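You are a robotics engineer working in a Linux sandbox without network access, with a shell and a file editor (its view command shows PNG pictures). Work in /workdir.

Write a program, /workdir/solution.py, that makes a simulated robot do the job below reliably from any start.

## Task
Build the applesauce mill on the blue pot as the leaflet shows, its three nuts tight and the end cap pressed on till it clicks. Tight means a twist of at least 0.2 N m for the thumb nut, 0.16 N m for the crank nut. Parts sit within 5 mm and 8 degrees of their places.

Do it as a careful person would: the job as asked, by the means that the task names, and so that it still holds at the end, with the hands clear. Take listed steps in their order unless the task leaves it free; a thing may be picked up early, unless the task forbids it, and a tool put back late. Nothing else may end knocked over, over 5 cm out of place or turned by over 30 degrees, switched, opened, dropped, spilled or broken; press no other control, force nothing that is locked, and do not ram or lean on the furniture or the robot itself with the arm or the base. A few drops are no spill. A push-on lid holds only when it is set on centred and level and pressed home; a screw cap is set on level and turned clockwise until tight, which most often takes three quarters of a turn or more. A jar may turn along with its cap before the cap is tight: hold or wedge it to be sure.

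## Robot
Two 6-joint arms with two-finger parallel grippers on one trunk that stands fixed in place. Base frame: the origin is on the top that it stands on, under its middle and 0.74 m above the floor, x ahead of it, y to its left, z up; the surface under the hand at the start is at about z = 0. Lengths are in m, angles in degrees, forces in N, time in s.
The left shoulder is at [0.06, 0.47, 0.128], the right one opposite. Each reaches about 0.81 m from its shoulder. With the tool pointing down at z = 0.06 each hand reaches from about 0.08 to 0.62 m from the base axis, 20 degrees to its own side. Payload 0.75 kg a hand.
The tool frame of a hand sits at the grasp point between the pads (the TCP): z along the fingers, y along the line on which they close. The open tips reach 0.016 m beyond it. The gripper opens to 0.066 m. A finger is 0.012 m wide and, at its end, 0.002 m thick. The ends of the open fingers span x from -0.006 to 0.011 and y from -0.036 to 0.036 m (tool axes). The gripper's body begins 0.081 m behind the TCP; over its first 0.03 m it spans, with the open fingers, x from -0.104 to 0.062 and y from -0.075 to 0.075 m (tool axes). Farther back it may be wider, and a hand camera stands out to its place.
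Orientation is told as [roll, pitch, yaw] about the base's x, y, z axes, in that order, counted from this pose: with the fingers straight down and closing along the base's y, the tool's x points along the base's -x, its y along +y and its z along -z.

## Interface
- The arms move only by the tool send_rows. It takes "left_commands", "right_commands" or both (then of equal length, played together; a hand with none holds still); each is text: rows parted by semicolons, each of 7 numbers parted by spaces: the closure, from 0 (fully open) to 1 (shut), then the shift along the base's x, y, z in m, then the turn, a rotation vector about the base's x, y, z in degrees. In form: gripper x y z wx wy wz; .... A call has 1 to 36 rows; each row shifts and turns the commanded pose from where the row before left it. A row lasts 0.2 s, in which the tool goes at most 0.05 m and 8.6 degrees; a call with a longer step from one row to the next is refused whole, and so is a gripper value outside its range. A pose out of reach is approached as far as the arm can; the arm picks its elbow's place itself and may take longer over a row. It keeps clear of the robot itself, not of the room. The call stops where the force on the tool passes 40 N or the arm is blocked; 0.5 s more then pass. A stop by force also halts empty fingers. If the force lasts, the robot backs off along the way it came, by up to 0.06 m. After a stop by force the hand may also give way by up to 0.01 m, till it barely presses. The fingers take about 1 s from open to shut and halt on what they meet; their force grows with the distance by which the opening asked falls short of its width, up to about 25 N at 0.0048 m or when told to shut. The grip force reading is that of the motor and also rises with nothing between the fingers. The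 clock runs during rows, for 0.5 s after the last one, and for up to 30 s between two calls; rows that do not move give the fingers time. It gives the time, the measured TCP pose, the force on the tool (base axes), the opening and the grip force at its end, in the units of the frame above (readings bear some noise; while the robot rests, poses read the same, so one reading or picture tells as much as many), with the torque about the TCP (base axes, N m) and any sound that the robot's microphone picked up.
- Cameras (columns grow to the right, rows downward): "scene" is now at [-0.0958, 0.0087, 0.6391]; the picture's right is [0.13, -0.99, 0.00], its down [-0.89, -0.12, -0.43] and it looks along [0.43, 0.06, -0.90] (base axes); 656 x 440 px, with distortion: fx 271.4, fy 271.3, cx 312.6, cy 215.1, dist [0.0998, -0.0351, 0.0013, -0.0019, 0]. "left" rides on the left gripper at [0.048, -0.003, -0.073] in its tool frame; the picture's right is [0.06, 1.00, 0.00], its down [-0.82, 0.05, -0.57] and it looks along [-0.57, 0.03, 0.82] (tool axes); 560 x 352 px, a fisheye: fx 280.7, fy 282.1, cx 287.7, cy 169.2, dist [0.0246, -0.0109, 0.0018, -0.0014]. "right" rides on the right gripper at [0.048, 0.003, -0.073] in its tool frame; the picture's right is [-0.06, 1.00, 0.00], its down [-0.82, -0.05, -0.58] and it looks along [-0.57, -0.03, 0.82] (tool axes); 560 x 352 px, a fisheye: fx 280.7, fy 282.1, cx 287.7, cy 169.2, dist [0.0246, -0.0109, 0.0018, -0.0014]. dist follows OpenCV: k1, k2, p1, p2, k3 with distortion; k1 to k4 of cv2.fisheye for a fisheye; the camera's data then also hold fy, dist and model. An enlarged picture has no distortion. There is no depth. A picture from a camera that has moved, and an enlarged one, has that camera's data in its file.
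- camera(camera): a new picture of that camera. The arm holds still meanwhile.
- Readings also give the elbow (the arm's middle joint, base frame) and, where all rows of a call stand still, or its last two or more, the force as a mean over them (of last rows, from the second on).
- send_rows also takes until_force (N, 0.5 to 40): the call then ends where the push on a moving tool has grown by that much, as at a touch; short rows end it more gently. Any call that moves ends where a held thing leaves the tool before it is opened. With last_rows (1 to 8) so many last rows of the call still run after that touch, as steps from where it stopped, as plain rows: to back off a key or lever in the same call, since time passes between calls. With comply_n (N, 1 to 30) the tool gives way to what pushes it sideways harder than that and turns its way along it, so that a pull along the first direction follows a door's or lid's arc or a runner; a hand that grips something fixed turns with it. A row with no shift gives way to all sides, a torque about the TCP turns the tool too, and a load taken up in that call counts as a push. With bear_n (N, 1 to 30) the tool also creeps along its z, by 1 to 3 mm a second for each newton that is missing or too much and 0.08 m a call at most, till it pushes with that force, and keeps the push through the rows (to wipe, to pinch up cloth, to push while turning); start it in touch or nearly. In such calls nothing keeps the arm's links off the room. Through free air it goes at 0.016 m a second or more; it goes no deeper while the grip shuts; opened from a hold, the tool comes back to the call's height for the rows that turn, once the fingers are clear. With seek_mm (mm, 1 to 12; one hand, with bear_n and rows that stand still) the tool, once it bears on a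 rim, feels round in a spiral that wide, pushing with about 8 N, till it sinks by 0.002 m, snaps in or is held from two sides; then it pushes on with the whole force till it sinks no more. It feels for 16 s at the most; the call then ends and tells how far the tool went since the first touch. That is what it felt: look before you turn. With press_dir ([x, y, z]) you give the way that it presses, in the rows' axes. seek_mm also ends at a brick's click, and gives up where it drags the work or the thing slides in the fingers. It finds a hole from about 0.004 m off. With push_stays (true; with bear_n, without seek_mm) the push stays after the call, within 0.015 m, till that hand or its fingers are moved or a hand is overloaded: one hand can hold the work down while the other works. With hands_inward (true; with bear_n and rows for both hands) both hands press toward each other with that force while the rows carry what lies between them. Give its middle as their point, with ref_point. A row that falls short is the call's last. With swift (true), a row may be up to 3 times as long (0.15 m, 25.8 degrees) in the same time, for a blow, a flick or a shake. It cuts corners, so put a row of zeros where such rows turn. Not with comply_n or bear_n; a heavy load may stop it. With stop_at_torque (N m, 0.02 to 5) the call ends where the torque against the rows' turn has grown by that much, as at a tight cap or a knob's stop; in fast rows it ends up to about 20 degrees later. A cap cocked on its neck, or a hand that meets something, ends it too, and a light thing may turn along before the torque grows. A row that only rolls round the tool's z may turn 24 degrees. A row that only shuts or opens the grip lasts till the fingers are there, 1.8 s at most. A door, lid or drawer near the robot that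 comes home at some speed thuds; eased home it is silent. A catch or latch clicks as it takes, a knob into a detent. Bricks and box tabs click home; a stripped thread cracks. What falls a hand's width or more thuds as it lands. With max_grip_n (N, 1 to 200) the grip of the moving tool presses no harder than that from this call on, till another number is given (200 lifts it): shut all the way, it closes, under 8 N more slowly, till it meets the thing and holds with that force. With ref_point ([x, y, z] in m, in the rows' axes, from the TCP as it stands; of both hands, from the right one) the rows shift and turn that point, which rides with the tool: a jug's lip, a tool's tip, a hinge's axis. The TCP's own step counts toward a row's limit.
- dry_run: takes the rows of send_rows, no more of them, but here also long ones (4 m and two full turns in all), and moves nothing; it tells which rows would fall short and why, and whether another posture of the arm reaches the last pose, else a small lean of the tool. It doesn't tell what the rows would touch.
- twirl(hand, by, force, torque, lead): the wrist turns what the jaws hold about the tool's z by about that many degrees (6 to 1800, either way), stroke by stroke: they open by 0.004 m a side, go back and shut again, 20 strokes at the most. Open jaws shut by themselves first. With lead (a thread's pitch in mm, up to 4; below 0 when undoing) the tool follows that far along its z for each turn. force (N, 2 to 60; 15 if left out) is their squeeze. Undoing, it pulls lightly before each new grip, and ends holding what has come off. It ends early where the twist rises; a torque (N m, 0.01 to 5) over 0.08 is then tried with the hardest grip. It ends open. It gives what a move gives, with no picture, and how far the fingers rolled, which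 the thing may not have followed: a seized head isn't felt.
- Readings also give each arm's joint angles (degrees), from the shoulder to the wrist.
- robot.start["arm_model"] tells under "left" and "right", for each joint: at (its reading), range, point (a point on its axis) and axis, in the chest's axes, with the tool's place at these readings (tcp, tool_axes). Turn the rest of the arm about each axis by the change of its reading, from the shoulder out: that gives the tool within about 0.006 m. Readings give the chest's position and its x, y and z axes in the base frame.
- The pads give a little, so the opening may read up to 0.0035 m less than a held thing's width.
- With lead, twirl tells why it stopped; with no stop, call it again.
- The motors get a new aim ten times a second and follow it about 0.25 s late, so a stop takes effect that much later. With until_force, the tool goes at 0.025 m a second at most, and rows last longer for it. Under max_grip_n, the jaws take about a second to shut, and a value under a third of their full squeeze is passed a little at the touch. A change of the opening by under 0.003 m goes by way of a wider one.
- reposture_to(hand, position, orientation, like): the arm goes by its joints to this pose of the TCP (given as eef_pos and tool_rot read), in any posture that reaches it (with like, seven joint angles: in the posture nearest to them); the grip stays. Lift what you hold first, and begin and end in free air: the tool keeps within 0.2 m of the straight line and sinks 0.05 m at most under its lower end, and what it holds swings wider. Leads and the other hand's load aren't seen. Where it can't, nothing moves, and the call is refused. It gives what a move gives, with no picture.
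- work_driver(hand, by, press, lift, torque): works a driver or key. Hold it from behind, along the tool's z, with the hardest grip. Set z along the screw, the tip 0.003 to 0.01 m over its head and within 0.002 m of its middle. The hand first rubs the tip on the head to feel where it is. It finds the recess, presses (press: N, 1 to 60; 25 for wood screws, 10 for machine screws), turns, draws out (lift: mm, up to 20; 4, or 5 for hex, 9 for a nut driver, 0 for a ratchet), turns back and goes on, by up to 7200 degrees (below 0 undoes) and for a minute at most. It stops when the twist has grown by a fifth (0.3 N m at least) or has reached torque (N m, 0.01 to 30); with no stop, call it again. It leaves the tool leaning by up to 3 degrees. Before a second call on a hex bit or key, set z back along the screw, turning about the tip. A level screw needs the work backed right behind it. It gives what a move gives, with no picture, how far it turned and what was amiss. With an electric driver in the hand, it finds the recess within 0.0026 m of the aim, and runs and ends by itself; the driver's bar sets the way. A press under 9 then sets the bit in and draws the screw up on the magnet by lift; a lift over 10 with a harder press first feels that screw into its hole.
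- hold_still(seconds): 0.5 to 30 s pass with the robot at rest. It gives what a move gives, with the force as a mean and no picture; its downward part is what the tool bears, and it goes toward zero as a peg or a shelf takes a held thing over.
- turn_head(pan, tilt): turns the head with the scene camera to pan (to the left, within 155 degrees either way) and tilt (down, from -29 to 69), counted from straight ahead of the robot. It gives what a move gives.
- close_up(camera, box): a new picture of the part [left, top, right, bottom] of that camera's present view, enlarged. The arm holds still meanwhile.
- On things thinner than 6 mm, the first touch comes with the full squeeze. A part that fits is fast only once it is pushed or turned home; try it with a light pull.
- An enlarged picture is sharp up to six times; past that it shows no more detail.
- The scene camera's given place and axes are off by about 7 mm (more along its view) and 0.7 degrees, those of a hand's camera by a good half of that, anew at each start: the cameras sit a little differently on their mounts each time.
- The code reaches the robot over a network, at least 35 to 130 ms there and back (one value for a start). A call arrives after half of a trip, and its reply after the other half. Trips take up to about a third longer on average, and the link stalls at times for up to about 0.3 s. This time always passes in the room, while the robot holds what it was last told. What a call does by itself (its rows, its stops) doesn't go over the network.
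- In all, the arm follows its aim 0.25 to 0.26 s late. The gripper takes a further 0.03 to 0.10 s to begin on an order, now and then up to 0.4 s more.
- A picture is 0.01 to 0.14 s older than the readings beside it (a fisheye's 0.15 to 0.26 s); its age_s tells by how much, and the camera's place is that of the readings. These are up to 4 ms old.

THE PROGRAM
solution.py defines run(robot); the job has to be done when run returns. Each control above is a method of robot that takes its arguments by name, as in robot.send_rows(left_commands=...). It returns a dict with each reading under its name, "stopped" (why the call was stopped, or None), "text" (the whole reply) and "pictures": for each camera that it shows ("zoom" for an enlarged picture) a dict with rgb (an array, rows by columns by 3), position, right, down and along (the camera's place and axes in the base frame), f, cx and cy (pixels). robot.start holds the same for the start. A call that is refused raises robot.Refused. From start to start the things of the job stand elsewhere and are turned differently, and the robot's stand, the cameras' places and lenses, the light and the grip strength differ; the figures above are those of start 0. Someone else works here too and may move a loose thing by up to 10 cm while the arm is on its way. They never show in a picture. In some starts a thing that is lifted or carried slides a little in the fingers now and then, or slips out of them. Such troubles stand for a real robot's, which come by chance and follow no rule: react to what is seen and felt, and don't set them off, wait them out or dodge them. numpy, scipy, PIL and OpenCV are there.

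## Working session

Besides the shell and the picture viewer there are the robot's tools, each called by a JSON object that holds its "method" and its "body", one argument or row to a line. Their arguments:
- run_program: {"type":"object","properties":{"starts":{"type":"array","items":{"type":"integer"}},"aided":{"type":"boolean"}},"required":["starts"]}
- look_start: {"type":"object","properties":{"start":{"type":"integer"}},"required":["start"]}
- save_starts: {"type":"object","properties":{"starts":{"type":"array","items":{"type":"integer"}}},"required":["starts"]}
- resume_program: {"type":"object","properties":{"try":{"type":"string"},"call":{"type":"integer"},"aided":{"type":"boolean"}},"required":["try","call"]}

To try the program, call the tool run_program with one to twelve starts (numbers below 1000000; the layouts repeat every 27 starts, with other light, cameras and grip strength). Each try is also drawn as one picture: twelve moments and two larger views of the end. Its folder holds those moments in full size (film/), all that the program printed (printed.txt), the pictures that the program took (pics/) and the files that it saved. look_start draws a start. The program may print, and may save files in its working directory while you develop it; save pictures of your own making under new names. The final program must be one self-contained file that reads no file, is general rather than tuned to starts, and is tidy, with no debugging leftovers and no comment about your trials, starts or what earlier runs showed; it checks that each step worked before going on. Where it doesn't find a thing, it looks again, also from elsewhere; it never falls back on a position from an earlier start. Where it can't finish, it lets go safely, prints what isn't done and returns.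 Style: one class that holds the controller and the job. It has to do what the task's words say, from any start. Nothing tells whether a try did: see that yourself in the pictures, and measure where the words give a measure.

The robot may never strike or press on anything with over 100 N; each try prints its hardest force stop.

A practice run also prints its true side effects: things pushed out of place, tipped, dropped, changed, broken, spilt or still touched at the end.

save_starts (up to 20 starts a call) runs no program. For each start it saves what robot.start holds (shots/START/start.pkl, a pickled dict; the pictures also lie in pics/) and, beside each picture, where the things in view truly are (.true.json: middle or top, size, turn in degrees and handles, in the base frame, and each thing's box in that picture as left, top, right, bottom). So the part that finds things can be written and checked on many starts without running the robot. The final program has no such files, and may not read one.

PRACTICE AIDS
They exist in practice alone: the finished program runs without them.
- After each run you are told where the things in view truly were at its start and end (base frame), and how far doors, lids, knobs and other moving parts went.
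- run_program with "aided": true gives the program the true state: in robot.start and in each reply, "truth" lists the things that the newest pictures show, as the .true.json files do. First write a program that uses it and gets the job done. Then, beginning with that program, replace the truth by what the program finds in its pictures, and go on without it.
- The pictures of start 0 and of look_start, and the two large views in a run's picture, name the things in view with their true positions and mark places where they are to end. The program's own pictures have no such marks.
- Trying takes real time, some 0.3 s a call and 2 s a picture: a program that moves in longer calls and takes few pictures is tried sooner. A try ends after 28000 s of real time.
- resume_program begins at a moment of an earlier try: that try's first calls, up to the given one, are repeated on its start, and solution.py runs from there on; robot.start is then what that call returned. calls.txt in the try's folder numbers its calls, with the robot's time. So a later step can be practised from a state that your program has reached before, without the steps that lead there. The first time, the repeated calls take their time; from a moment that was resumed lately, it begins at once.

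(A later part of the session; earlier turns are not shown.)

```bash
cd /workdir && cat src/30_motion.py src/40_plan.py
```

```text
    # ---- Motion ----

    @staticmethod
    def reading(reply, hand):
        turn = Rotation.from_euler('xyz', reply[hand + '_tool_rot'], degrees=True).as_rotvec(degrees=True)
        return pose(turn, reply[hand + '_eef_pos']) @ pose((0, 180, 0))

    def note(self, reply):
        for hand in self.HANDS:
            self.track(hand, self.reading(reply, hand))
            self.opening[hand] = reply[hand + '_opening']
        return reply

    def lead(self, hand):
        """How far each joint's aim is ahead of the joint; beyond the joint's play, this tells of a contact."""
        return self.aim[hand] - self.droop[hand] - self.posture(hand, self.read[hand])

    @staticmethod
    def row(closure, step):
        return ' '.join(f'{v:.5f}' for v in (closure, *step))

    def send(self, hand, aims, rest=2, **options):
        """Leads the arm's aim through these postures, in rows of a permitted length."""
        steps = []
        for a, b in zip([self.aim[hand], *aims], aims):
            for count in itertools.count(1):
                tools = [self.links(hand, posture)[3] for posture in np.linspace(a, b, count + 1)]
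                pieces = [step_between(*pair) for pair in zip(tools, tools[1:])]
                if all(norm(piece[:3]) < 0.045 and norm(piece[3:]) < 8.4 for piece in pieces):
                    break
            steps += pieces
            self.aim[hand] = b
        rows = [self.row(self.closure[hand], step) for step in steps + [np.zeros(6)] * rest]
        for first in range(0, len(rows), 36):
            reply = self.note(self.robot.send_rows(**{hand + '_commands': ';'.join(rows[first:first + 36])}, **options))
            if reply['stopped']:
                self.aim[hand] = self.posture(hand, self.read[hand]) + self.droop[hand]
                break
        return reply

    def follow(self, hand, tools, free=True, **options):
        """Takes the hand through these true poses, leading each joint by its play. Free moves teach the droop."""
        last, lead, aims = self.posture(hand, self.read[hand]), self.lead(hand), []
        for tool in tools:
            posture = self.posture(hand, self.as_read(hand, tool))
            lead = np.clip(lead + 4 * (posture - last), -self.PLAY, self.PLAY)
            aims.append(posture + self.droop[hand] + lead)
            last = posture
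        reply = self.send(hand, aims, **options)
        if free:
            self.droop[hand] += self.lead(hand) - np.clip(self.lead(hand), -self.PLAY, self.PLAY)
        return reply

    # ---- Planning ----

    @staticmethod
    def skin(shape, gap):
        """Points all over a shape's surface."""
        points = []
        for kind, corners, centre in shape:
            if kind == 'lathe':
                for a, b in zip(corners, np.roll(corners, -1, 0)):
                    for r, z in np.linspace(a, b, int(norm(b - a) / gap) + 2):
                        angles = np.linspace(0, 2 * np.pi, int(2 * np.pi * r / gap) + 6)
                        points.append(centre + np.c_[r * np.cos(angles), r * np.sin(angles), z + 0 * angles])
            elif kind == 'hull':
                for triangle in corners[ConvexHull(corners).simplices]:
                    count = int(norm(np.ptp(triangle, axis=0)) / gap) + 1
                    i, j = np.tril_indices(count + 1)
                    points.append(np.c_[count - i, i - j, j] @ triangle / count)
        points = np.vstack(points)
        return points[np.unique(np.round(points / gap * 1.5), axis=0, return_index=True)[1]]

    def cells(self, points):
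        return tuple(np.clip(np.round((points[:, :2] - self.MAP_CORNER) / self.CELL), 0, np.subtract(self.MAP, 1))
                     .astype(int).T)

    def held(self, hand):
        return [name for name in self.things() if hand in self.chain(name)]

    def relief(self, but=()):
        """Height maps of what stands on the table: as it is, and swollen by ever wider margins."""
        heights = np.full(self.MAP, -1, np.float32)
        for name in self.things():
            if name not in (*but, *self.held('left'), *self.held('right')):
                points = moved(self.where(name), self.skins[name])
                np.maximum.at(heights, self.cells(points), points[:, 2].astype(np.float32))
        return np.array([cv2.dilate(heights, cv2.getStructuringElement(cv2.MORPH_ELLIPSE, (2 * n + 1,) * 2))
                         + 0.7 * n * self.CELL for n in (0, 1, 2, 4, 7)])

    def crowding(self, hand, posture, opening, relief, load=None):
        """A cost for how near the arm comes to anything; infinite where it would touch."""
        _, elbow, wrist, tool = self.links(hand, posture)
        finger = self.finger + (0, opening / 2, 0)
        forearm = np.linspace(elbow[:3, 3], wrist[:3, 3], 25) - (0, 0, 0.04)
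        bulk = np.vstack([moved(tool, self.body), forearm])
        points = np.vstack([bulk, *[moved(tool, p) for p in (finger, finger * (1, -1, 1), load) if p is not None]])
        cells = self.cells(points)
        near = (relief[:, cells[0], cells[1]] > points[:, 2]).sum(1)
        if near[0] or bulk[:, 2].min() < 0.008:
            return np.inf
        return near ** 0.3 @ (0, 6, 3, 1, 0.3) + 300 * max(0, (self.unknown[cells] - points[:, 2]).max())

    def strain(self, hand, tool, opening, rise, relief):
        """A cost for working at a pose and rising from it; infinite where that can't be done."""
        postures = np.array([self.posture(hand, shift(z=z) @ tool) for z in (0, rise)])
        room = self.joint_room(postures - np.degrees(self.errors[hand + ' arm'][:6])).min(0)
        if room.min() < 0:
            return np.inf
        return (np.exp(-room / 6).sum() * 6 + abs(postures[0, [3, 5]]) @ (0.03, 0.02)
                + self.crowding(hand, postures[0], opening, relief))

    def tool_at(self, point, azimuth, tilt=0.0, side=0.0):
        """The tool with its pads at a point; its camera looks toward the azimuth, and its fingers tilt that way."""
        return pose((0, 0, azimuth), point) @ pose((side, 0, 0)) @ pose((0, -tilt, 0)) @ self.DOWN @ shift(*-self.PAD)

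    def grasps(self, name, tilts):
        """The ways to hold a part: each with a cost and the tool's pose in the part's frame."""
        for tilt, (rank, z) in itertools.product(tilts, enumerate(self.PARTS[name].pads)):
            cost = (tilt / 15) ** 2 + 2 * rank
            z = MM * max(z, 5 + 0.03 * abs(tilt))
            if name == 'collar':
                for a, way in itertools.product(range(0, 360, 15), (90, -90)):
                    yield cost, spin(a) @ self.tool_at((0.068, 0, z), way, tilt)
            elif name == 'bowl':
                for a, half, way in itertools.product(range(30, 151, 15), (0, 180), (1, -1)):
                    yield cost, spin(a + half) @ self.tool_at((0.0665, 0, z), 90 * way, tilt, 21 * way)
            elif name in ('bar', 'crank'):
                for (order, x), a in itertools.product(enumerate((0, -15, 15) if name == 'bar' else (26, 34)), (0, 180)):
                    yield cost + 4 * bool(order), self.tool_at((x * MM, 0, z), a, tilt)
            else:
                for a in range(0, 360, 15):
                    grasp = self.tool_at((0, 0, z), a, tilt)
                    yield cost, grasp @ shift(self.PAD[0]) if 'nut' in name and not tilt else grasp

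    def gap(self, name):
        """The opening with which the fingers go over a part."""
        return (self.PARTS[name].width + (24 if name == 'bowl' else 14)) * MM

    def options(self, hand, name, places, rise, tilts, relief):
        """For each grasp, the cost of the best of these places for the part, and that place."""
        known, result = {}, []
        for cost, grasp in self.grasps(name, tilts):
            strains = []
            for place in places:
                key = ((place @ grasp).round(4) + 0).tobytes()
                if key not in known:
                    known[key] = self.strain(hand, place @ grasp, self.gap(name), rise, relief)
                strains.append(known[key])
            result.append((cost + min(strains), grasp, places[np.argmin(strains)]))
        return result

    def best_move(self, hand, name, starts, ends, rise, tilts):
        """The cheapest way for a hand to take a part from one place to another: cost, hand, grasp and the end."""
        relief = self.relief(but=[name])
        picks = self.options(hand, name, starts, 0.03, tilts, relief)
        puts = self.options(hand, name, ends, rise, tilts, relief) if min(p[0] for p in picks) < np.inf else picks
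        for (cost, grasp, start), (more, _, end) in sorted(zip(picks, puts), key=lambda pair: pair[0][0] + pair[1][0]):
            if cost + more == np.inf or self.clears_base(hand, start @ grasp):
                return cost + more, hand, grasp, end
        return np.inf, hand, None, None

    def clears_base(self, hand, tool):
        """Whether the robot lets the hand go to this pose, if that is close to the arm's own base."""
        outward = (tool[:3, 3] - self.shoulder[hand])[:2]
        if norm(outward) > 0.2:
            return True
        read = self.as_read(hand, tool)
        above = self.posture(hand, shift(*0.08 * unit(outward), 0.08) @ read)
        tools = [self.links(hand, posture)[3] for posture in np.linspace(self.aim[hand], above, 8)]
        tools += [shift(*-0.004 * unit(outward), z) @ read for z in (0.03, 0.015, 0)]
        rows = [self.row(1 - 0.045 / self.WIDEST, step_between(*pair)) for pair in zip(tools, tools[1:])]
        return 'fall short' not in self.robot.dry_run(**{hand + '_commands': ';'.join(rows)})['text']

    def raised(self, hand, tool, height=0.0, inward=0.0):
        """The tool at that height at least, drawn toward the shoulder by that much, or more if the reach demands."""
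        result = shift(z=max(0, height - tool[2, 3])) @ tool
        wrist = result[:3, 3] - self.WRIST * tool[:3, 2] - self.shoulder[hand]
        excess = norm(wrist[:2]) - np.sqrt(max(0.596 ** 2 - wrist[2] ** 2, 0.01))
        return shift(*-unit(wrist[:2]) * max(excess, inward)) @ result

    def route(self, hand, goal):
        """A way up, across and down to a pose, no higher or longer than it takes to clear everything well."""
        relief, start = self.relief(), self.where(hand)
        load = np.vstack([np.zeros((0, 3)), *[moved(self.where(n, hand), self.skins[n][::5]) for n in self.held(hand)]])

        def crowding(tool):
            return self.crowding(hand, self.posture(hand, tool), self.opening[hand], relief, load)

        level = [(z, z, 0, 0, 0.5) for z in np.arange(min(start[2, 3], goal[2, 3], 0.3), 0.35, 0.02)]
        arched = self.random.uniform((0.02, 0.02, 0.1, 0, 0.2), (0.3, 0.3, 0.38, 0.15, 0.8), (150, 5))
        least, best = np.inf, None
        for tried, (first, last, top, inward, share) in enumerate([*level, *arched]):
            a, c = self.posture(hand, self.raised(hand, start, first)), self.posture(hand, self.raised(hand, goal, last))
            b = self.posture(hand, self.raised(hand, self.links(hand, a + share * (c - a))[3], top, inward))
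            across = [self.links(hand, posture)[3] for posture in (a, *self.sweep(a, b), *self.sweep(b, c))]
            up, down = self.line(start, across[0], 0.03), self.line(across[-1], goal, 0.025)
            length, worst = 0.3 * len(up + across + down), 0
            for tool in self.random.permutation(across):
                worst = max(worst, crowding(tool))
                if length + worst >= least:
                    break
            if length + worst < least and all(crowding(tool) < np.inf for tool in up + down[:-1]):
                least, best, clear = length + worst, up + across[1:] + down, worst < 3
            if best is not None and clear and tried >= len(level) - 1:
                break
        if best is None:
            raise Mishap(f'the {hand} hand finds no free way')
        return best

    @staticmethod
    def sweep(a, b):
        return list(np.linspace(a, b, int(abs((b - a) / (4.5, 5, 6, 8, 8, 8)).max()) + 2)[1:])

    @staticmethod
    def line(a, b, length):
        """Poses along the straight way from a to b, in steps of that length at most."""
        step = step_between(a, b)
        count = int(np.ceil(max(norm(step[:3]) / length, norm(step[3:]) / 6) - 0.01))
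        return [stepped(a, step * (i + 1) / count) for i in range(count)]
```

```bash
cd /workdir && cat src/50_search.py src/60_job.py
```

```text
    # ---- Finding things on the table ----

    def miscolour(self, picture, name, T):
        """A penalty for how unlike its own colour a thing would look at pose T in the camera's frame."""
        pixels = self.project(picture, moved(T, self.skins[name][::len(self.skins[name]) // 200 + 1]))
        x, y = pixels[self.inside(picture, pixels)].astype(int).T
        if len(x) < 10:
            return 1
        if 'level' not in picture:
            picture['level'] = np.log(np.median(picture['rgb'][::8, ::8], (0, 1)) + 8).mean()
        red, green, blue = np.log(np.median(picture['rgb'][y, x], 0) + 8)
        usual, leeway = next(colour for names, colour in self.COLOURS.items() if name in names)
        tint = np.array([(red + green + blue) / 3 - picture['level'], red - green, blue - green])
        return 0.04 * max(0, norm((tint - usual) / leeway) ** 2 - 1)

    def table_view(self, picture, offset=(0, 0, 0)):
        """The homography from a place on the table to the pixel of the point that lies at an offset from it."""
        lens = np.array([(picture['f'], 0, picture['cx']), (0, picture['f'], picture['cy']), (0, 0, 1)])
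        return lens @ (inv(self.where(picture['camera'])) @ shift(*offset))[:3, [0, 1, 3]]

    def scan(self, picture, name):
        """Tries the model at all places on the table that an enlarged picture shows; gives the best, with scores."""
        camera, maps = self.where(picture['camera']), self.edge_maps(picture, 2)
        size = maps.shape[2] // 3, maps.shape[1] // 3
        onto_table = inv(self.table_view(picture)) @ np.diag([3, 3, 1])

        def place(x, y):
            point = onto_table @ (x, y, 1)
            return shift(*point[:2] / point[2])

        scores, stances = [], self.stances(name)
        for stance in stances:
            T = inv(camera) @ place(size[0] / 2, size[1] / 2) @ stance
            eye = inv(T)[:3, 3]
            points, tangents, lifted = self.outline(self.SHAPES[name], eye, np.ptp(self.skins[name], axis=0).max() / 14)
            seen = np.flatnonzero(~self.hidden(self.SHAPES[name], lifted, eye))
            seen = seen[::len(seen) // 70 + 1]
            bins = self.traced(picture, T, points[seen], tangents[seen])[2]
            scores.append(sum(cv2.warpPerspective(maps[b], self.table_view(picture, point) @ onto_table, size, borderValue=0.1,
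                                                  flags=cv2.INTER_NEAREST | cv2.WARP_INVERSE_MAP)
                              for b, point in zip(bins, moved(stance, points[seen]))) / len(seen))
        best, which = np.max(scores, 0), np.argmax(scores, 0)
        peaks = np.argwhere((best == cv2.dilate(best, np.ones((7, 7)))) & (best > 0.15))
        poses = [(best[y, x], place(x, y) @ stances[which[y, x]]) for y, x in sorted(peaks, key=lambda p: -best[tuple(p)])[:40]]
        return [(score - self.miscolour(picture, name, inv(camera) @ T), T) for score, T in poses]

    def stances(self, name):
        """The poses in which a thing may stand with its middle over the origin."""
        turns = {'pot': range(0, 180, 12), 'bowl': range(0, 180, 9), 'paddle': range(0, 180, 12), 'bar': range(0, 180, 5),
                 'crank': range(0, 360, 10), 'holder': range(0, 90, 10)}.get(name, [0])
        return [spin(turn) @ shift(-0.03 * (name == 'crank')) for turn in turns]

    def vacant(self, name, T):
        """Whether a thing could stand at this pose, on the table and clear of all that is known."""
        points = moved(T, self.skins[name][::5])
        low = [moved(self.where(other), self.skins[other]) for other in self.things() if other != name]
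        low = np.vstack([np.zeros((1, 3)), *[p[p[:, 2] < 0.03] for p in low]])
        on_table = (np.clip(points[:, :2], *self.TABLE) == points[:, :2]).all(1).mean() > 0.1
        return on_table and (KDTree(low).query(points, distance_upper_bound=0.004)[0] < 1).mean() < 0.15

    def forget(self, name):
        for other in [other for other in self.things() if name in self.chain(other)]:
            del self.local[other]

    def claim(self, camera, name, guess):
        """Looks closely at a guess. If the thing is there, it is known from now on."""
        turn = {'leaflet': 1.5, 'other leaflet': 1.5}.get(name, 7 if len(self.stances(name)) > 1 else 0)
        self.add_frame(name, None, guess, spread((4, 4, 0.2), (0.3, 0.3, turn)))
        picture = self.take(camera, self.around(name, 0.025))
        found = picture and self.fit(picture, name, self.where(name, camera), self.doubt(name, camera))
        if not (found and found['quality'] - self.miscolour(picture, name, found['pose']) > 0.5
                and self.vacant(name, self.where(camera) @ found['pose'])):
            self.forget(name)
            return False
        self.loosen(name, spread((30, 30, 0), 0) + spread(3, 1) * ('leaflet' in name))
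        self.learn(name, camera, found['information'], found['pull'])
        if name == 'holder' and 'spindle' not in self.local:
            self.add_frame('spindle', name, shift(z=0.005), spread((0.4, 0.4, 0.2), (0.7, 0.7, 5)))
        return True

    def search(self, pictures, names):
        """Finds those of the things that are not known yet and that the pictures show."""
        camera = pictures[0]['camera']
        for name in [name for name in self.SOUGHT if name in names and name not in self.local]:
            guesses = sorted((guess for picture in pictures for guess in self.scan(picture, name)), key=lambda g: -g[0])
            tried = []
            for score, T in guesses:
                if score < 0.24 or len(tried) == 3:
                    break
                points = moved(T, self.skins[name][::len(self.skins[name]) // 60 + 1])
                if (all(norm(points.mean(0) - middle) > 0.012 for middle in tried)
                        and self.in_sight(points, camera).mean() > 0.6 and self.vacant(name, T)):
                    tried.append(points.mean(0))
                    if self.claim(camera, name, T):
                        break

    def table_tiles(self):
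        corners = itertools.product(((-0.02, 0.33), (0.27, 0.7)), ((0.13, 0.56), (-0.2, 0.2), (-0.54, -0.13)))
        return [self.take('scene camera', list(itertools.product(x, y, [0]))) for x, y in corners]

    def chart_clutter(self, tiles):
        """Sharp edges on the table that no known thing explains are other people's things, of unknown height."""
        cell = np.array([(0, self.CELL, self.MAP_CORNER[0]), (self.CELL, 0, self.MAP_CORNER[1]), (0, 0, 1)])
        edges = np.zeros(self.MAP, np.float32)
        for tile in tiles:
            tint = np.log(tile['smooth'] + 25)
            steps = norm(cv2.morphologyEx(tint, cv2.MORPH_GRADIENT, np.ones((4, 4))), axis=2)
            edges = np.maximum(edges, cv2.warpPerspective(cv2.dilate(steps, np.ones((3, 3))), self.table_view(tile) @ cell,
                                                          self.MAP[::-1], flags=cv2.WARP_INVERSE_MAP))
        places = np.indices(self.MAP).reshape(2, -1).T * self.CELL + self.MAP_CORNER
        clutter = (edges > 0.3).ravel()
        for offset in 0.011 * np.array([(0, 0), (1, 1), (1, -1), (-1, 1), (-1, -1), (1, 0), (-1, 0), (0, 1), (0, -1)]):
            clutter[clutter] = self.in_sight(np.pad(places[clutter] + offset, ((0, 0), (0, 1))), 'scene camera')
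        clutter = cv2.morphologyEx(clutter.reshape(self.MAP).astype(np.float32), cv2.MORPH_CLOSE, np.ones((9, 9)))
        self.unknown = 0.065 * cv2.dilate(cv2.medianBlur(clutter, 5), np.ones((5, 5)))

    def viewpoint(self, places, hope):
        """The hand and the pose from which most of the hopeful places can be seen, and which of them those are."""
        relief, views = self.relief(), []
        for place in self.random.choice(places, 150, p=hope / hope.sum()):
            hand, tilt = self.HANDS[self.random.integers(2)], self.random.uniform(-10, 25)
            tool = self.tool_at(place, bearing(place - self.shoulder[hand]) + self.random.uniform(-100, 100), tilt)
            tool = tool @ shift(0.03, 0, -self.random.uniform(0.15, 0.28))
            strain = self.strain(hand, tool, self.WIDEST, 0, relief)
            if strain < 12:
                camera = tool @ self.local[hand + ' camera']
                x, y, z = moved(inv(camera), places).T
                seen = (abs(x) < 0.7 * z) & (-0.6 * z < y) & (y < -0.05 * z)
                seen[seen] = self.in_sight(places[seen], None, self.HANDS, camera[:3, 3])
                views.append((hope @ seen / (1 + strain / 30), hand, tool, seen))
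        if not views:
            raise Mishap('no hand can look at the table')
        return max(views, key=lambda view: view[0])[1:]

    def hunt(self, names, looks):
        """Looks for missing things with the hands' cameras, first where the scene camera can't see."""
        places = np.mgrid[0:0.7:0.015, -0.52:0.53:0.015, 0.003:0.004].reshape(3, -1).T
        places = places[self.relief()[1][self.cells(places)] < 0]
        hope = np.where(self.in_sight(places, 'scene camera'), 0.03, 1)
        for _ in range(looks):
            if all(name in self.local for name in names):
                break
            hand, tool, seen = self.viewpoint(places, hope)
            hope[seen] *= 0.02
            self.use(hand)
            self.open_to(hand, self.WIDEST)
            self.travel(hand, tool)
            camera = self.where(hand + ' camera')
            self.search([self.take(hand + ' camera', moved(camera, [(x - 0.36, -0.65, 1), (x + 0.36, 0.1, 1)]))
                         for x in (-0.5, 0, 0.5)], names)

    def survey(self):
        """Gets the arms out of the way and finds all that is on the table."""
        for hand in self.HANDS:
            self.learn_mount(hand)
            self.park(hand)
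        self.note(self.robot.turn_head(pan=0, tilt=57))
        self.add_frame('scene camera', None, self.given_pose(self.take('scene camera')), spread((6, 6, 10), 0.7))
        self.search([self.take('scene camera', [(0.7, 2, 0.6), (0, -2, 0)])], self.SOUGHT[:2])
        tiles = self.table_tiles()
        self.search(tiles, self.SOUGHT[2:])
        self.hunt(self.SOUGHT[2:], 5)
        self.chart_clutter(tiles)

    # ---- Handling ----

    def travel(self, hand, goal):
        self.follow(hand, self.route(hand, goal), rest=4)

    def park(self, hand):
        side = np.sign(self.shoulder[hand][1])
        goal = self.tool_at(self.shoulder[hand] + (0.2, 0.12 * side, 0.13), 31 * side)
        if norm(step_between(self.where(hand), goal)[:3]) > 0.05:
            self.travel(hand, goal)

    def use(self, hand):
        self.park(self.HANDS[hand == 'left'])

    def open_to(self, hand, opening):
        self.closure[hand] = max(0.0, 1 - opening / self.WIDEST)

    def learn_mount(self, hand):
        """The fingers show how the camera sits on the hand."""
        corners = list(itertools.product((-0.025, 0.025), (-0.042, 0.042), (0, 0.02)))
        return self.measure(self.take(hand + ' camera', moved(self.where(hand), corners)), hand)

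    def settle(self, hand, goal, tolerance, tries=3):
        for _ in range(tries):
            if norm(step_between(self.where(hand), goal)[:3] * (1, 1, 0.7)) < tolerance:
                break
            self.follow(hand, self.line(self.where(hand), goal, 0.01), rest=1)

    def near(self, name, distance):
        """The thing and the things round it, the large ones first."""
        names = [n for n in self.things() if n in ('pot', 'holder', *self.PARTS) and norm((self.where(n) - self.where(name))[:2, 3]) < distance]
        return sorted(names, key=lambda n: -len(self.skins[n]))

    def pick(self, hand, name, grasp):
        camera = hand + ' camera'
        self.use(hand)
        self.open_to(hand, self.WIDEST)
        clear = self.skins[name][:, 2].max() if name not in ('bowl', 'crank') else self.PARTS[name].pads[0] * MM * 1.5
        clear += 0.012 - moved(grasp, self.PAD)[2]
        self.travel(hand, self.raised(hand, shift(z=clear + 0.01) @ self.where(name) @ grasp @ shift(z=-0.05), 0))
        if not self.look(camera, name, 0.04, self.near(name, 0.12))[name]:
            raise RuntimeError(f'the {name} is not where it was')
        self.open_to(hand, self.gap(name))
        self.follow(hand, self.line(self.where(hand), shift(z=clear) @ self.where(name) @ grasp, 0.015), rest=3)
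        if not self.look(camera, name)[name]:
            raise RuntimeError(f'the {name} is not where it was')
        self.settle(hand, shift(z=clear - 0.003) @ self.where(name) @ grasp, 0.003, 2)
        self.settle(hand, shift(z=0.002) @ self.where(name) @ grasp, 0.001, 1)
        self.settle(hand, self.where(name) @ grasp, 0.001)
        self.closure[hand] = 1.0
        self.send(hand, [])
        self.attach(name, hand)
        self.loosen(name, spread((0.7, 1.5, 0.7), (2, 2, 2 if self.PARTS[name].period else 0)), grasp @ shift(*self.PAD))
        self.follow(hand, self.line(self.where(hand), shift(z=0.028) @ self.where(hand), 0.007), rest=3)
        if not self.look(camera, name)[name]:
            raise RuntimeError(f'the {name} is not in the fingers')

    def release(self, hand, name, parent):
        self.open_to(hand, self.gap(name))
        self.attach(name, parent)
        self.send(hand, [], rest=1)
        self.follow(hand, self.line(self.where(hand), self.raised(hand, shift(z=0.04) @ self.where(hand), 0), 0.01), rest=3)

    def mill(self):
        return [name for name in ('pot', *self.PARTS) if name in self.local and 'pot' in self.chain(name)]

    def unsettle(self):
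        """Work on the mill shifts its parts within their play."""
        self.loosen('pot', spread((1, 1, 0), (0, 0, 0.5)))
        for name in self.mill()[1:]:
            part, T = self.PARTS[name], self.local[name]
            play = {'collar': 1, 'sieve': 0.7, 'spring': 1.2}.get(name, 0.3)
            turn = {'bowl': 1, 'spindle': 5, 'paddle': 2.5, 'bar': 0.3, 'crank': 2.5}.get(name, 0.1)
            at = np.multiply(part.seat, MM) + T[:3, 3] * (1, 1, 0) * (name in ('collar', 'sieve'))
            tilt = {'spindle': 0.4, 'washer': 2, 'crank': 1.5}.get(name, 0.2)
            self.add_frame(name, part.base, pose((0, 0, bearing(T[:, 0])), at), spread((play, play, 0.3), (tilt, tilt, turn)))

    def carrying(self, hand, name, seat, height):
        """The tool's pose that puts the held part at a height in mm over a seat on its base."""
        return self.where(self.PARTS[name].base) @ seat @ shift(z=height * MM) @ self.where(hand, name)

    def offset(self, name, seat):
        """Where the part is, counted from its seat: three lengths in mm and three angles."""
        return step_between(seat, self.where(name, self.PARTS[name].base)) / (MM, MM, MM, 1, 1, 1)

    def landmarks(self):
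        """The parts of the mill whose edges are plain enough to steer by, the large ones first."""
        names = set(self.mill()) - {'spring', 'sieve' if 'paddle' in self.mill() else None}
        return sorted(names, key=lambda n: -len(self.skins[n]))

    def watch(self, hand, name, margin):
        if self.parent[name] == hand:
            self.loosen(name, self.leeway(name) * 0.003)
        return self.look(hand + ' camera', name, margin, self.landmarks())

    def sight(self, hand, name, seat):
        """Holds the part over its place and looks at both. Over a pin, it is held aside so as not to hide that."""
        entry, aside = self.PARTS[name].entry, np.eye(4)
        if name not in ('collar', 'bowl', 'sieve', 'spindle', 'bar'):
            aside = shift(*self.carrying(hand, name, seat, 0)[:2, 0] * -0.02)
        self.travel(hand, self.raised(hand, aside @ self.carrying(hand, name, seat, entry + 25)))
        self.watch(hand, name, 0.07)
        self.follow(hand, self.line(self.where(hand), self.raised(hand, aside @ self.carrying(hand, name, seat, entry + 12)), 0.008))
        self.watch(hand, name, 0.03)

    def line_up(self, hand, name, seat, height):
        """Brings the part exactly over its seat, just above a height."""
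        for above in (7, 5, 3.5, 2.5, 2, 2):
            self.follow(hand, self.line(self.where(hand), self.carrying(hand, name, seat, height + above), 0.008), rest=1)
            offset = self.offset(name, seat)
            if above < 6 and norm(offset[:2]) + abs(offset[5]) * (name == 'bar') < 0.6:
                break

    def sink(self, hand, name, seat, end):
        """Lowers the part toward a height over its seat, till it is there or sinks no more."""
        for stride in itertools.chain((5, 5), itertools.repeat(9)):
            height = self.offset(name, seat)[2]
            goal = max(height - stride, end - 3)
            self.follow(hand, self.line(self.where(hand), self.carrying(hand, name, seat, goal), 0.0046), False, rest=1)
            now = self.offset(name, seat)[2]
            if now < end + 0.7 or now > height - 1.5:
                return

    def insert(self, hand, name, seat, end=0.0):
        """Lowers the held part onto its seat. Where it catches, it is lifted and tried again a little aside."""
        entry = height = self.PARTS[name].entry
        for attempt in range(12):
            if attempt % 3 == 0 and height > entry - 3:
                self.sight(hand, name, seat)
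            size = min(attempt // 2, 3)
            turn = size * (-1) ** attempt * (0.3 if name == 'bar' else 3)
            nudged = seat @ spin(137 * attempt) @ shift(0.6 * size * MM) @ spin(turn - 137 * attempt)
            self.line_up(hand, name, nudged, height)
            self.sink(hand, name, nudged, end)
            self.unsettle()
            self.watch(hand, name, 0.04)
            height = self.offset(name, seat)[2]
            if height < end + 2:
                return
            self.follow(hand, self.line(self.where(hand), self.carrying(hand, name, seat, height + 8), 0.004), rest=1)
        raise Mishap(f'the {name} does not go onto its seat')

    def seats(self, name):
        """The poses on its base that a part may take."""
        part = self.PARTS[name]
        seat = shift(*np.multiply(part.seat, MM))
        if name == 'bowl':
            radial = bearing(self.where('pot')[:3, 3] - self.shoulder['left'])
            seat = seat @ spin(radial + 90 - bearing(self.where('collar')[:, 0]))
        step = 15 if not part.period or name == 'spindle' else 90 if part.base == 'spindle' else 180
        return [seat @ spin(a) for a in range(0, 360, step)]

    def relay_spot(self, name):
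        """A free place on the table that both hands reach, and the part's turn there."""
        relief, best = self.relief(but=[name]), []
        free = cv2.distanceTransform((relief[0] < 0).astype(np.uint8), cv2.DIST_L2, 5) * self.CELL
        tall = cv2.distanceTransform((relief[0] < 0.06).astype(np.uint8), cv2.DIST_L2, 5) * self.CELL
        for x, y, a in itertools.product(np.arange(0.08, 0.45, 0.015), np.arange(-0.2, 0.2, 0.015),
                                         range(0, self.PARTS[name].period or 1, 30)):
            place = pose((0, 0, a), (x, y, 0))
            cells = self.cells(moved(place, self.skins[name][::9]))
            reach = {hand: norm((place[:3, 3] - self.shoulder[hand])[:2]) for hand in self.HANDS}
            if free[cells].min() > 0.012:
                best.append((min(free[cells].min(), 0.04) + 0.3 * min(tall[self.cells(place[None, :3, 3])][0], 0.1)
                             - max(0, reach['left'] - 0.55) - 0.3 * max(0, reach['right'] - 0.55), len(best), place))
        return [place for _, _, place in sorted(best, reverse=True)]

    def set_down(self, hand, name, place):
        self.travel(hand, shift(z=0.02) @ place @ self.where(hand, name))
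        self.look(hand + ' camera', name)
        for z in (0.006, -0.003):
            goal = shift(z=z) @ place @ self.where(hand, name)
            self.follow(hand, self.line(self.where(hand), goal, 0.005), z > 0, rest=1)
        self.release(hand, name, None)
        T = self.where(name)
        self.add_frame(name, None, pose((0, 0, bearing(T[:, 0])), (*T[:2, 3], 0)), spread((2, 2, 0.2), (0.3, 0.3, 2)))

    def fetch(self, name):
        """Gets the part into the hand that is to fit it; gives that hand and the seat."""
        part, tilts = self.PARTS[name], (0, 15, 30, 45, 60, -15, -30)
        for relayed in (False, True):
            ends = [self.where(part.base) @ seat for seat in self.seats(name)]
            hands = self.HANDS if name in ('collar', 'bowl', 'spindle') else ['left']
            cost, hand, grasp, end = min((self.best_move(h, name, [self.where(name)], ends, (part.entry + 12) * MM,
                                                         (0,) if 'nut' in name else tilts) for h in hands), key=lambda m: m[0])
            if cost < np.inf and (relayed or len(hands) == 2 or 180 - lean(grasp) < 20):
                seat = inv(self.where(part.base)) @ end
                self.pick(hand, name, grasp)
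                return hand, seat
            moves = []
            for place in self.relay_spot(name)[:40:4]:
                places = [place @ spin(a) for a in range(0, 360, part.period or 15)]
                onward = self.best_move('left', name, [place], ends, (part.entry + 12) * MM, (0,) if 'nut' in name else (0, 15))[0]
                moves += [(m[0] + onward, *m[1:]) for m in
                          (self.best_move(h, name, [self.where(name)], places, 0.03, tilts) for h in self.HANDS)]
            cost, hand, grasp, place = min(moves, key=lambda m: m[0])
            if cost == np.inf:
                break
            self.pick(hand, name, grasp)
            self.set_down(hand, name, place)
        raise RuntimeError(f'no hand can bring the {name} to the mill')

    def add_part(self, name):
        hand, seat = self.fetch(name)
        self.insert(hand, name, seat)
        self.finish(hand, name, seat)

    def finish(self, hand, name, seat):
        self.release(hand, name, self.PARTS[name].base)
        self.loosen(name, spread(1, 1.5))
        self.watch(hand, name, 0.04)
        self.park(hand)
        self.look('scene camera', name, 0.05, self.landmarks())
        self.unsettle()
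```

```bash
cd /workdir && cat dev.py ed.py build.sh lg.sh ov.py svs.py && ls runs | tail -30
```

```text
import sys,pickle,time,os; sys.path.insert(0,'/workdir')
from mill import *
np.set_printoptions(precision=2,suppress=True,linewidth=200)
NAMES={'enamel pot':'pot','pot collar':'collar','mill bowl':'bowl','sieve disc':'sieve','spindle':'spindle','spindle holder':'holder','sweep paddle':'paddle','spring':'spring','thrust washer':'washer','bridge bar':'bar','bearing bush':'bush','crank':'crank','wooden grip':'grip','thumb nut':'first thumb nut','crank nut':'crank nut','end cap':'cap'}
def truth_poses(truth):
    out={}
    for t in truth:
        n=NAMES.get(t['name'])
        if not n: continue
        if n in out: n='second thumb nut'
        T=shift(*t['centre'][:2],t['foot_top_z'][0])@spin(t['yaw'])
        out[n]=T@shift(-.0301) if n=='crank' else T
    return out
def overlay(m,pic,founds,label=''):
    im=cv2.cvtColor(np.clip(pic['rgb']*min(3,235/np.percentile(pic['rgb'],99)),0,255).astype(np.uint8),cv2.COLOR_RGB2BGR)
    for i,(n,f) in enumerate(founds):
        if f is None: continue
        for p,s in zip(f['pixels'],f['support']):
            cv2.circle(im,(int(round(p[0]*8)),int(round(p[1]*8))),6,(0,255,0) if s>.4 else (255,0,255),-1,cv2.LINE_AA,3)
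        t='%s q%.2f s%.1f'%(n,f['quality'],f['surprise'])
        cv2.putText(im,t,(4,34+16*i),0,.5,(0,0,0),3); cv2.putText(im,t,(4,34+16*i),0,.5,(0,255,255),1)
    cv2.putText(im,label,(4,16),0,.5,(0,0,0),3); cv2.putText(im,label,(4,16),0,.5,(255,255,255),1)
    return im

class Counted:
    def __init__(self,robot,owner,n=0): self._r=robot; self._o=owner; self.n=n; self.start=robot.start; self.Refused=robot.Refused; self.truth={}; self.seen={}; self.t=0; self.wall={}
    def __getattr__(self,k):
        f=getattr(self._r,k)
        def g(**kw):
            t=time.time(); r=f(**kw); self.n+=1; self.wall[k]=self.wall.get(k,0)+time.time()-t
            if r.get('truth'): self.truth=r['truth']
            for t in self.truth: self.seen[t['name'],*np.round(t['centre'],2)*('thumb' in t['name'])]=t
            self.t=r.get('time_s',self.t)
            if k not in('camera','close_up','dry_run'):
                extra=[l for l in r['text'].split('\n') if l and not l.startswith(('left_','right_','time_s','chest','head pan','truth','left joints allow','right joints allow'))]
                extra=[l for l in extra if not l.startswith(('Done','All '))or len(l)>40]
                if r['stopped'] or extra: self._o.log('   TEXT',k,r['stopped'],extra)
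            return r
        return g
KEEP='parent local slot errors cov lens shoulder read aim droop closure opening given_mount unknown'.split()
class Dev(MillBuilder):
    def __init__(self,robot,state=None):
        self.f=open('log.txt','w',buffering=1); self.pic=None; os.makedirs('ov',exist_ok=True); os.makedirs('st',exist_ok=True); self.t0=time.time(); self.watching=None; self.ctx={}
        if state:
            st=pickle.load(open('/workdir/runs/'+state,'rb'))
            class R: start=pickle.load(open('/workdir/shots/0/start.pkl','rb'))
            super().__init__(R); self.robot=Counted(robot,self,st.pop('n')); self.__dict__.update(st)
        else: super().__init__(Counted(robot,self))
    def log(self,*a): print('%d %.0f'%(self.robot.n,self.robot.t),*a,file=self.f)
    def state(self,but=()): return dict({k:v for k,v in self.__dict__.items() if k not in ('f','pic','fs','robot','skins','body','finger','t0','random',*but)},n=self.robot.n)
    def save(self,tag,**ctx):
        self.ctx=ctx; pickle.dump(self.state(),open('st/%s.pkl'%tag.replace(' ','_'),'wb')); self.log('SAVE',tag,'wall %.0f'%(time.time()-self.t0))
    def flush(self):
        if self.pic is not None:
            cv2.imwrite('ov/%04d.jpg'%self.pic['n'],overlay(self,self.pic,self.fs,'%d %s'%(self.pic['n'],self.pic['camera'])))
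            self.log(' PIC',self.pic['n'],self.pic['camera'][:5],'; '.join('%s q%.2f s%.1f n%d'%(n,f['quality'],f['surprise'],len(f['pixels'])) for n,f in self.fs if f))
        self.pic=None
    def take(self,camera,points=None):
        self.flush(); self.pic=super().take(camera,points); self.fs=[]
        if self.pic:
            self.pic['n']=self.robot.n
            pickle.dump(dict(self.state(('lens','unknown')),pic={k:(cv2.imencode('.jpg',v,[1,97])[1] if k=='rgb' else v) for k,v in self.pic.items() if k!='smooth'}),open('st/p%04d.pkl'%self.robot.n,'wb'))
        return self.pic
    def fit(self,*a,**k):
        f=super().fit(*a,**k); self.tried=getattr(self,'tried',[])[-3:]+[f]; return f
    def learn(self,name,within,information,pull):
        self.used=next((f for f in getattr(self,'tried',[]) if f and f['information'] is information),None); super().learn(name,within,information,pull)
    def measure(self,pic,name,**k):
        self.tried=[]; self.used=None; r=super().measure(pic,name,**k); f=self.used or (self.tried or [None])[0]
        self.fs.append((name+('' if r else '!')+('*' if self.used and f is not self.tried[0] else ''),f)); self.tried=[]; self.used=None; return r
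    def look(self,*a,**k):
        r=super().look(*a,**k); self.flush(); self.off(); return r
    def off(self,*a):
        if self.watching: self.log('    off',self.offset(*self.watching),*a)
    def follow(self,hand,tools,*a,**k):
        r=super().follow(hand,tools,*a,**k)
        if tools: self.log('  mv',hand[0],len(tools),'err',(step_between(tools[-1],self.where(hand))[:3]*1e3).round(1),'lead',self.lead(hand).round(1),'F',r[hand+'_ft_force'],'op',r[hand+'_opening'],*(['off',self.offset(*self.watching).round(1)] if self.watching else []))
        return r
    def show_truth(self,names):
        for t in self.robot.truth:
            n=NAMES.get(t['name'])
            if n in names or (n and 'thumb' in n and 'second thumb nut' in names): self.log('TRUE',n,t['centre'],'yaw',t['yaw'],'tilt',t['tilt'],t['foot_top_z'],'| est',(self.where(n)[:3,3]*1e3).round(1),'yaw %.1f tilt %.1f'%(bearing(self.where(n)[:,0]),lean(self.where(n))))
    def pick(self,hand,name,grasp):
        self.log('PICK',name,hand,'tilt %.0f'%(180-lean(grasp))); super().pick(hand,name,grasp)
        self.log('HELD',name,step_between(inv(grasp),self.where(name,hand))*[1e3,1e3,1e3,1,1,1],self.opening[hand])
    def insert(self,hand,name,seat,*a):
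        self.save('held '+name,hand=hand,name=name,seat=seat); self.watching=(name,seat); return super().insert(hand,name,seat,*a)
    def line_up(self,*a):
        self.log('LINE',a[1],round(a[3],1)); return super().line_up(*a)
    def add_part(self,name):
        self.save('before '+name); super().add_part(name)
    def finish(self,hand,name,seat):
        super().finish(hand,name,seat); self.show_truth(self.mill()); self.watching=None
    def claim(self,camera,name,guess):
        self.tried=[]; r=super().claim(camera,name,guess); f=(self.tried or [None])[-1]
        self.log('CLAIM',name,guess[:2,3],r,f and 'q%.2f c%.2f'%(f['quality'],self.miscolour(self.pic,name,f['pose'])))
        self.fs.append((name+('' if r else '!'),f)); self.flush(); return r
    def check_survey(self):
        TP=truth_poses(list(self.robot.seen.values())); bad=[]
        for n,T in TP.items():
            if n not in self.local: bad.append(n+' MISSING'); continue
            e=min(norm((self.where(n)-X)[:2,3]) for k,X in TP.items() if k[-9:]==n[-9:]); p=self.PARTS[n].period if n!='pot' else 180
            a=abs(wrapped(bearing(T[:,0])-bearing(self.where(n)[:,0]),p)) if p else 0
            if e>.02 or a>8: bad.append('%s %.0fmm %.0fdeg'%(n,e*1e3,a))
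        self.log('SURVEY',bad,[self.where(n)[:2,3] if n in self.local else None for n in self.SOUGHT[:2]],'wall %.0f'%(time.time()-self.t0))
        r=self.relief()[0]; im=np.dstack([np.clip(r*800+80,0,255)*(r>=0)]*3); im[...,2]+=self.unknown*3000; cv2.imwrite('map.png',im.clip(0,255).astype(np.uint8)[300:70:-1,430:70:-1])
    def aided_start(self):
        import json
        for h in self.HANDS: self.learn_mount(h)
        for h in self.HANDS: self.park(h)
        self.note(self.robot.turn_head(pan=4,tilt=57)); p=self.take('scene camera')
        self.add_frame('scene camera',None,self.given_pose(p),spread((6,6,10),.7))
        TP=truth_poses(self.robot.truth); TP['holder']=TP['spindle']@shift(z=-.005)
        from t_plan import LF
        S=int(os.getcwd().split('start')[-1].split('_')[0])
        for n,T in TP.items(): self.add_frame(n,None,T,spread((4,4,.2),(.3,.3,3 if n not in self.PARTS or self.PARTS[n].period else .1)))
        self.add_frame('leaflet',None,shift(*LF[S%27]),spread((15,15,1),(.5,1,1)))
        for n in ('pot','collar','bowl','bar','leaflet'): self.look('scene camera',n,.03,self.near(n,.15))

def load(run,tag,cls=MillBuilder,_base={}):
    import glob
    st=pickle.load(open(glob.glob('/workdir/runs/%s*/st/%s.pkl'%(run,tag if isinstance(tag,str) else 'p%04d'%tag))[0],'rb'))
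    if not _base:
        class R: start=pickle.load(open('/workdir/shots/0/start.pkl','rb'))
        _base.update(MillBuilder(R).__dict__)
    m=cls.__new__(cls); m.__dict__.update(_base); m.__dict__.update(st)
    if 'pic' in st:
        m.pic['rgb']=cv2.imdecode(m.pic['rgb'],1); m.pic['smooth']=cv2.GaussianBlur(m.pic['rgb'].astype(np.float32),(0,0),.8)
    return m
def sub(f,a,b,n=1):
    f='/workdir/'+(f if f.endswith('.py') else __import__('glob').glob('/workdir/src/%s*.py'%f)[0][9:]); s=open(f).read(); assert s.count(a)>=1 and (n==0 or s.count(a)==n),(f,a,s.count(a)); open(f,'w').write(s.replace(a,b))
def method(f,name,new):
    """replace (or with new='' delete) a method"""
    import re,glob
    f=glob.glob('/workdir/src/%s*.py'%f)[0]; s=open(f).read()
    m=re.search(r'(    @staticmethod\n)?    def %s\(.*?(?=\n    (def |@|# ----)|\Z)'%name,s,re.S); assert m,name
    open(f,'w').write(s[:m.start()]+(new.strip('\n')+'\n' if new else '')+s[m.end()+(0 if new else 1):])
#!/bin/sh
cd /workdir && cat src/*.py > mill.py && python3 -c "import mill"
#!/bin/sh
# lg.sh RUN from to [width]
awk -v a=$2 -v b=$3 '$1>=a && $1<=b' /workdir/runs/$1*/log.txt | grep -v 'None \["[a-z]* joints allow' | sed 's/  */ /g;s/\[ /[/g;s/\. / /g;s/first thumb nut/tn1/g;s/second thumb nut/tn2/g' | cut -c1-${4:-230}
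import sys,glob
from mont import mont
d=glob.glob('runs/%s*'%sys.argv[1])[0]; fs=sorted(glob.glob(d+'/ov/*.jpg')); sel=[]
for a in sys.argv[2].split(','):
    lo,hi=(a.split('-')*2)[:2]; sel+=[f for f in fs if int(lo)<=int(f[-8:-4])<=int(hi)]
n=len(sel); cols=int(sys.argv[3]) if len(sys.argv)>3 else min(n,3) if n<=6 else 4 if n<=12 else 6
mont(sel,cols,'v/a.jpg',min(1,1700/656/cols),['']*n)
import glob,sys,re
from mont import mont
from collections import defaultdict
Q=defaultdict(list); ds=sorted(sum([glob.glob('runs/%s*'%a) for a in sys.argv[1:]],[]))
for d in ds:
    L=open(d+'/log.txt').read().split('\n'); L=L[:next((i+1 for i,l in enumerate(L) if 'SURVEY' in l),len(L))]
    print(d[5:],[' '.join(l.split()[3:]) for l in L if 'SURVEY' in l],[' '.join([l.split()[0]]+l.split()[3:]).replace('False','') for l in L if 'CLAIM' in l and 'False' in l],'hunts',sum(' mv ' in l for l in L)-2)
    for l in L:
        k=re.search(r'CLAIM (.*) \[.* True q(\S+) c(\S+)',l)
        if k: Q[k[1]].append((float(k[2]),float(k[3])))
print('; '.join('%s %.2f/%.2f'%(n,min(q-c for q,c in v),max(c for q,c in v)) for n,v in Q.items()))
fs=[f for d in ds for f in glob.glob(d+'/map.png')]; mont(fs,4,'v/a.jpg',1.2,[f[5:-8] for f in fs])
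007_start3
007_start4
007_start7
008_start0
008_start3
009_start14
009_start3
010_start0
010_start1
010_start3
010_start4
011_start0
012_start0
012_start3
013_start0
013_start3
014_start14
014_start9
015_start0
015_start3
015_start4
015_start7
016_start108
016_start109
016_start110
016_start111
017_start112
017_start113
017_start115
017_start116
```

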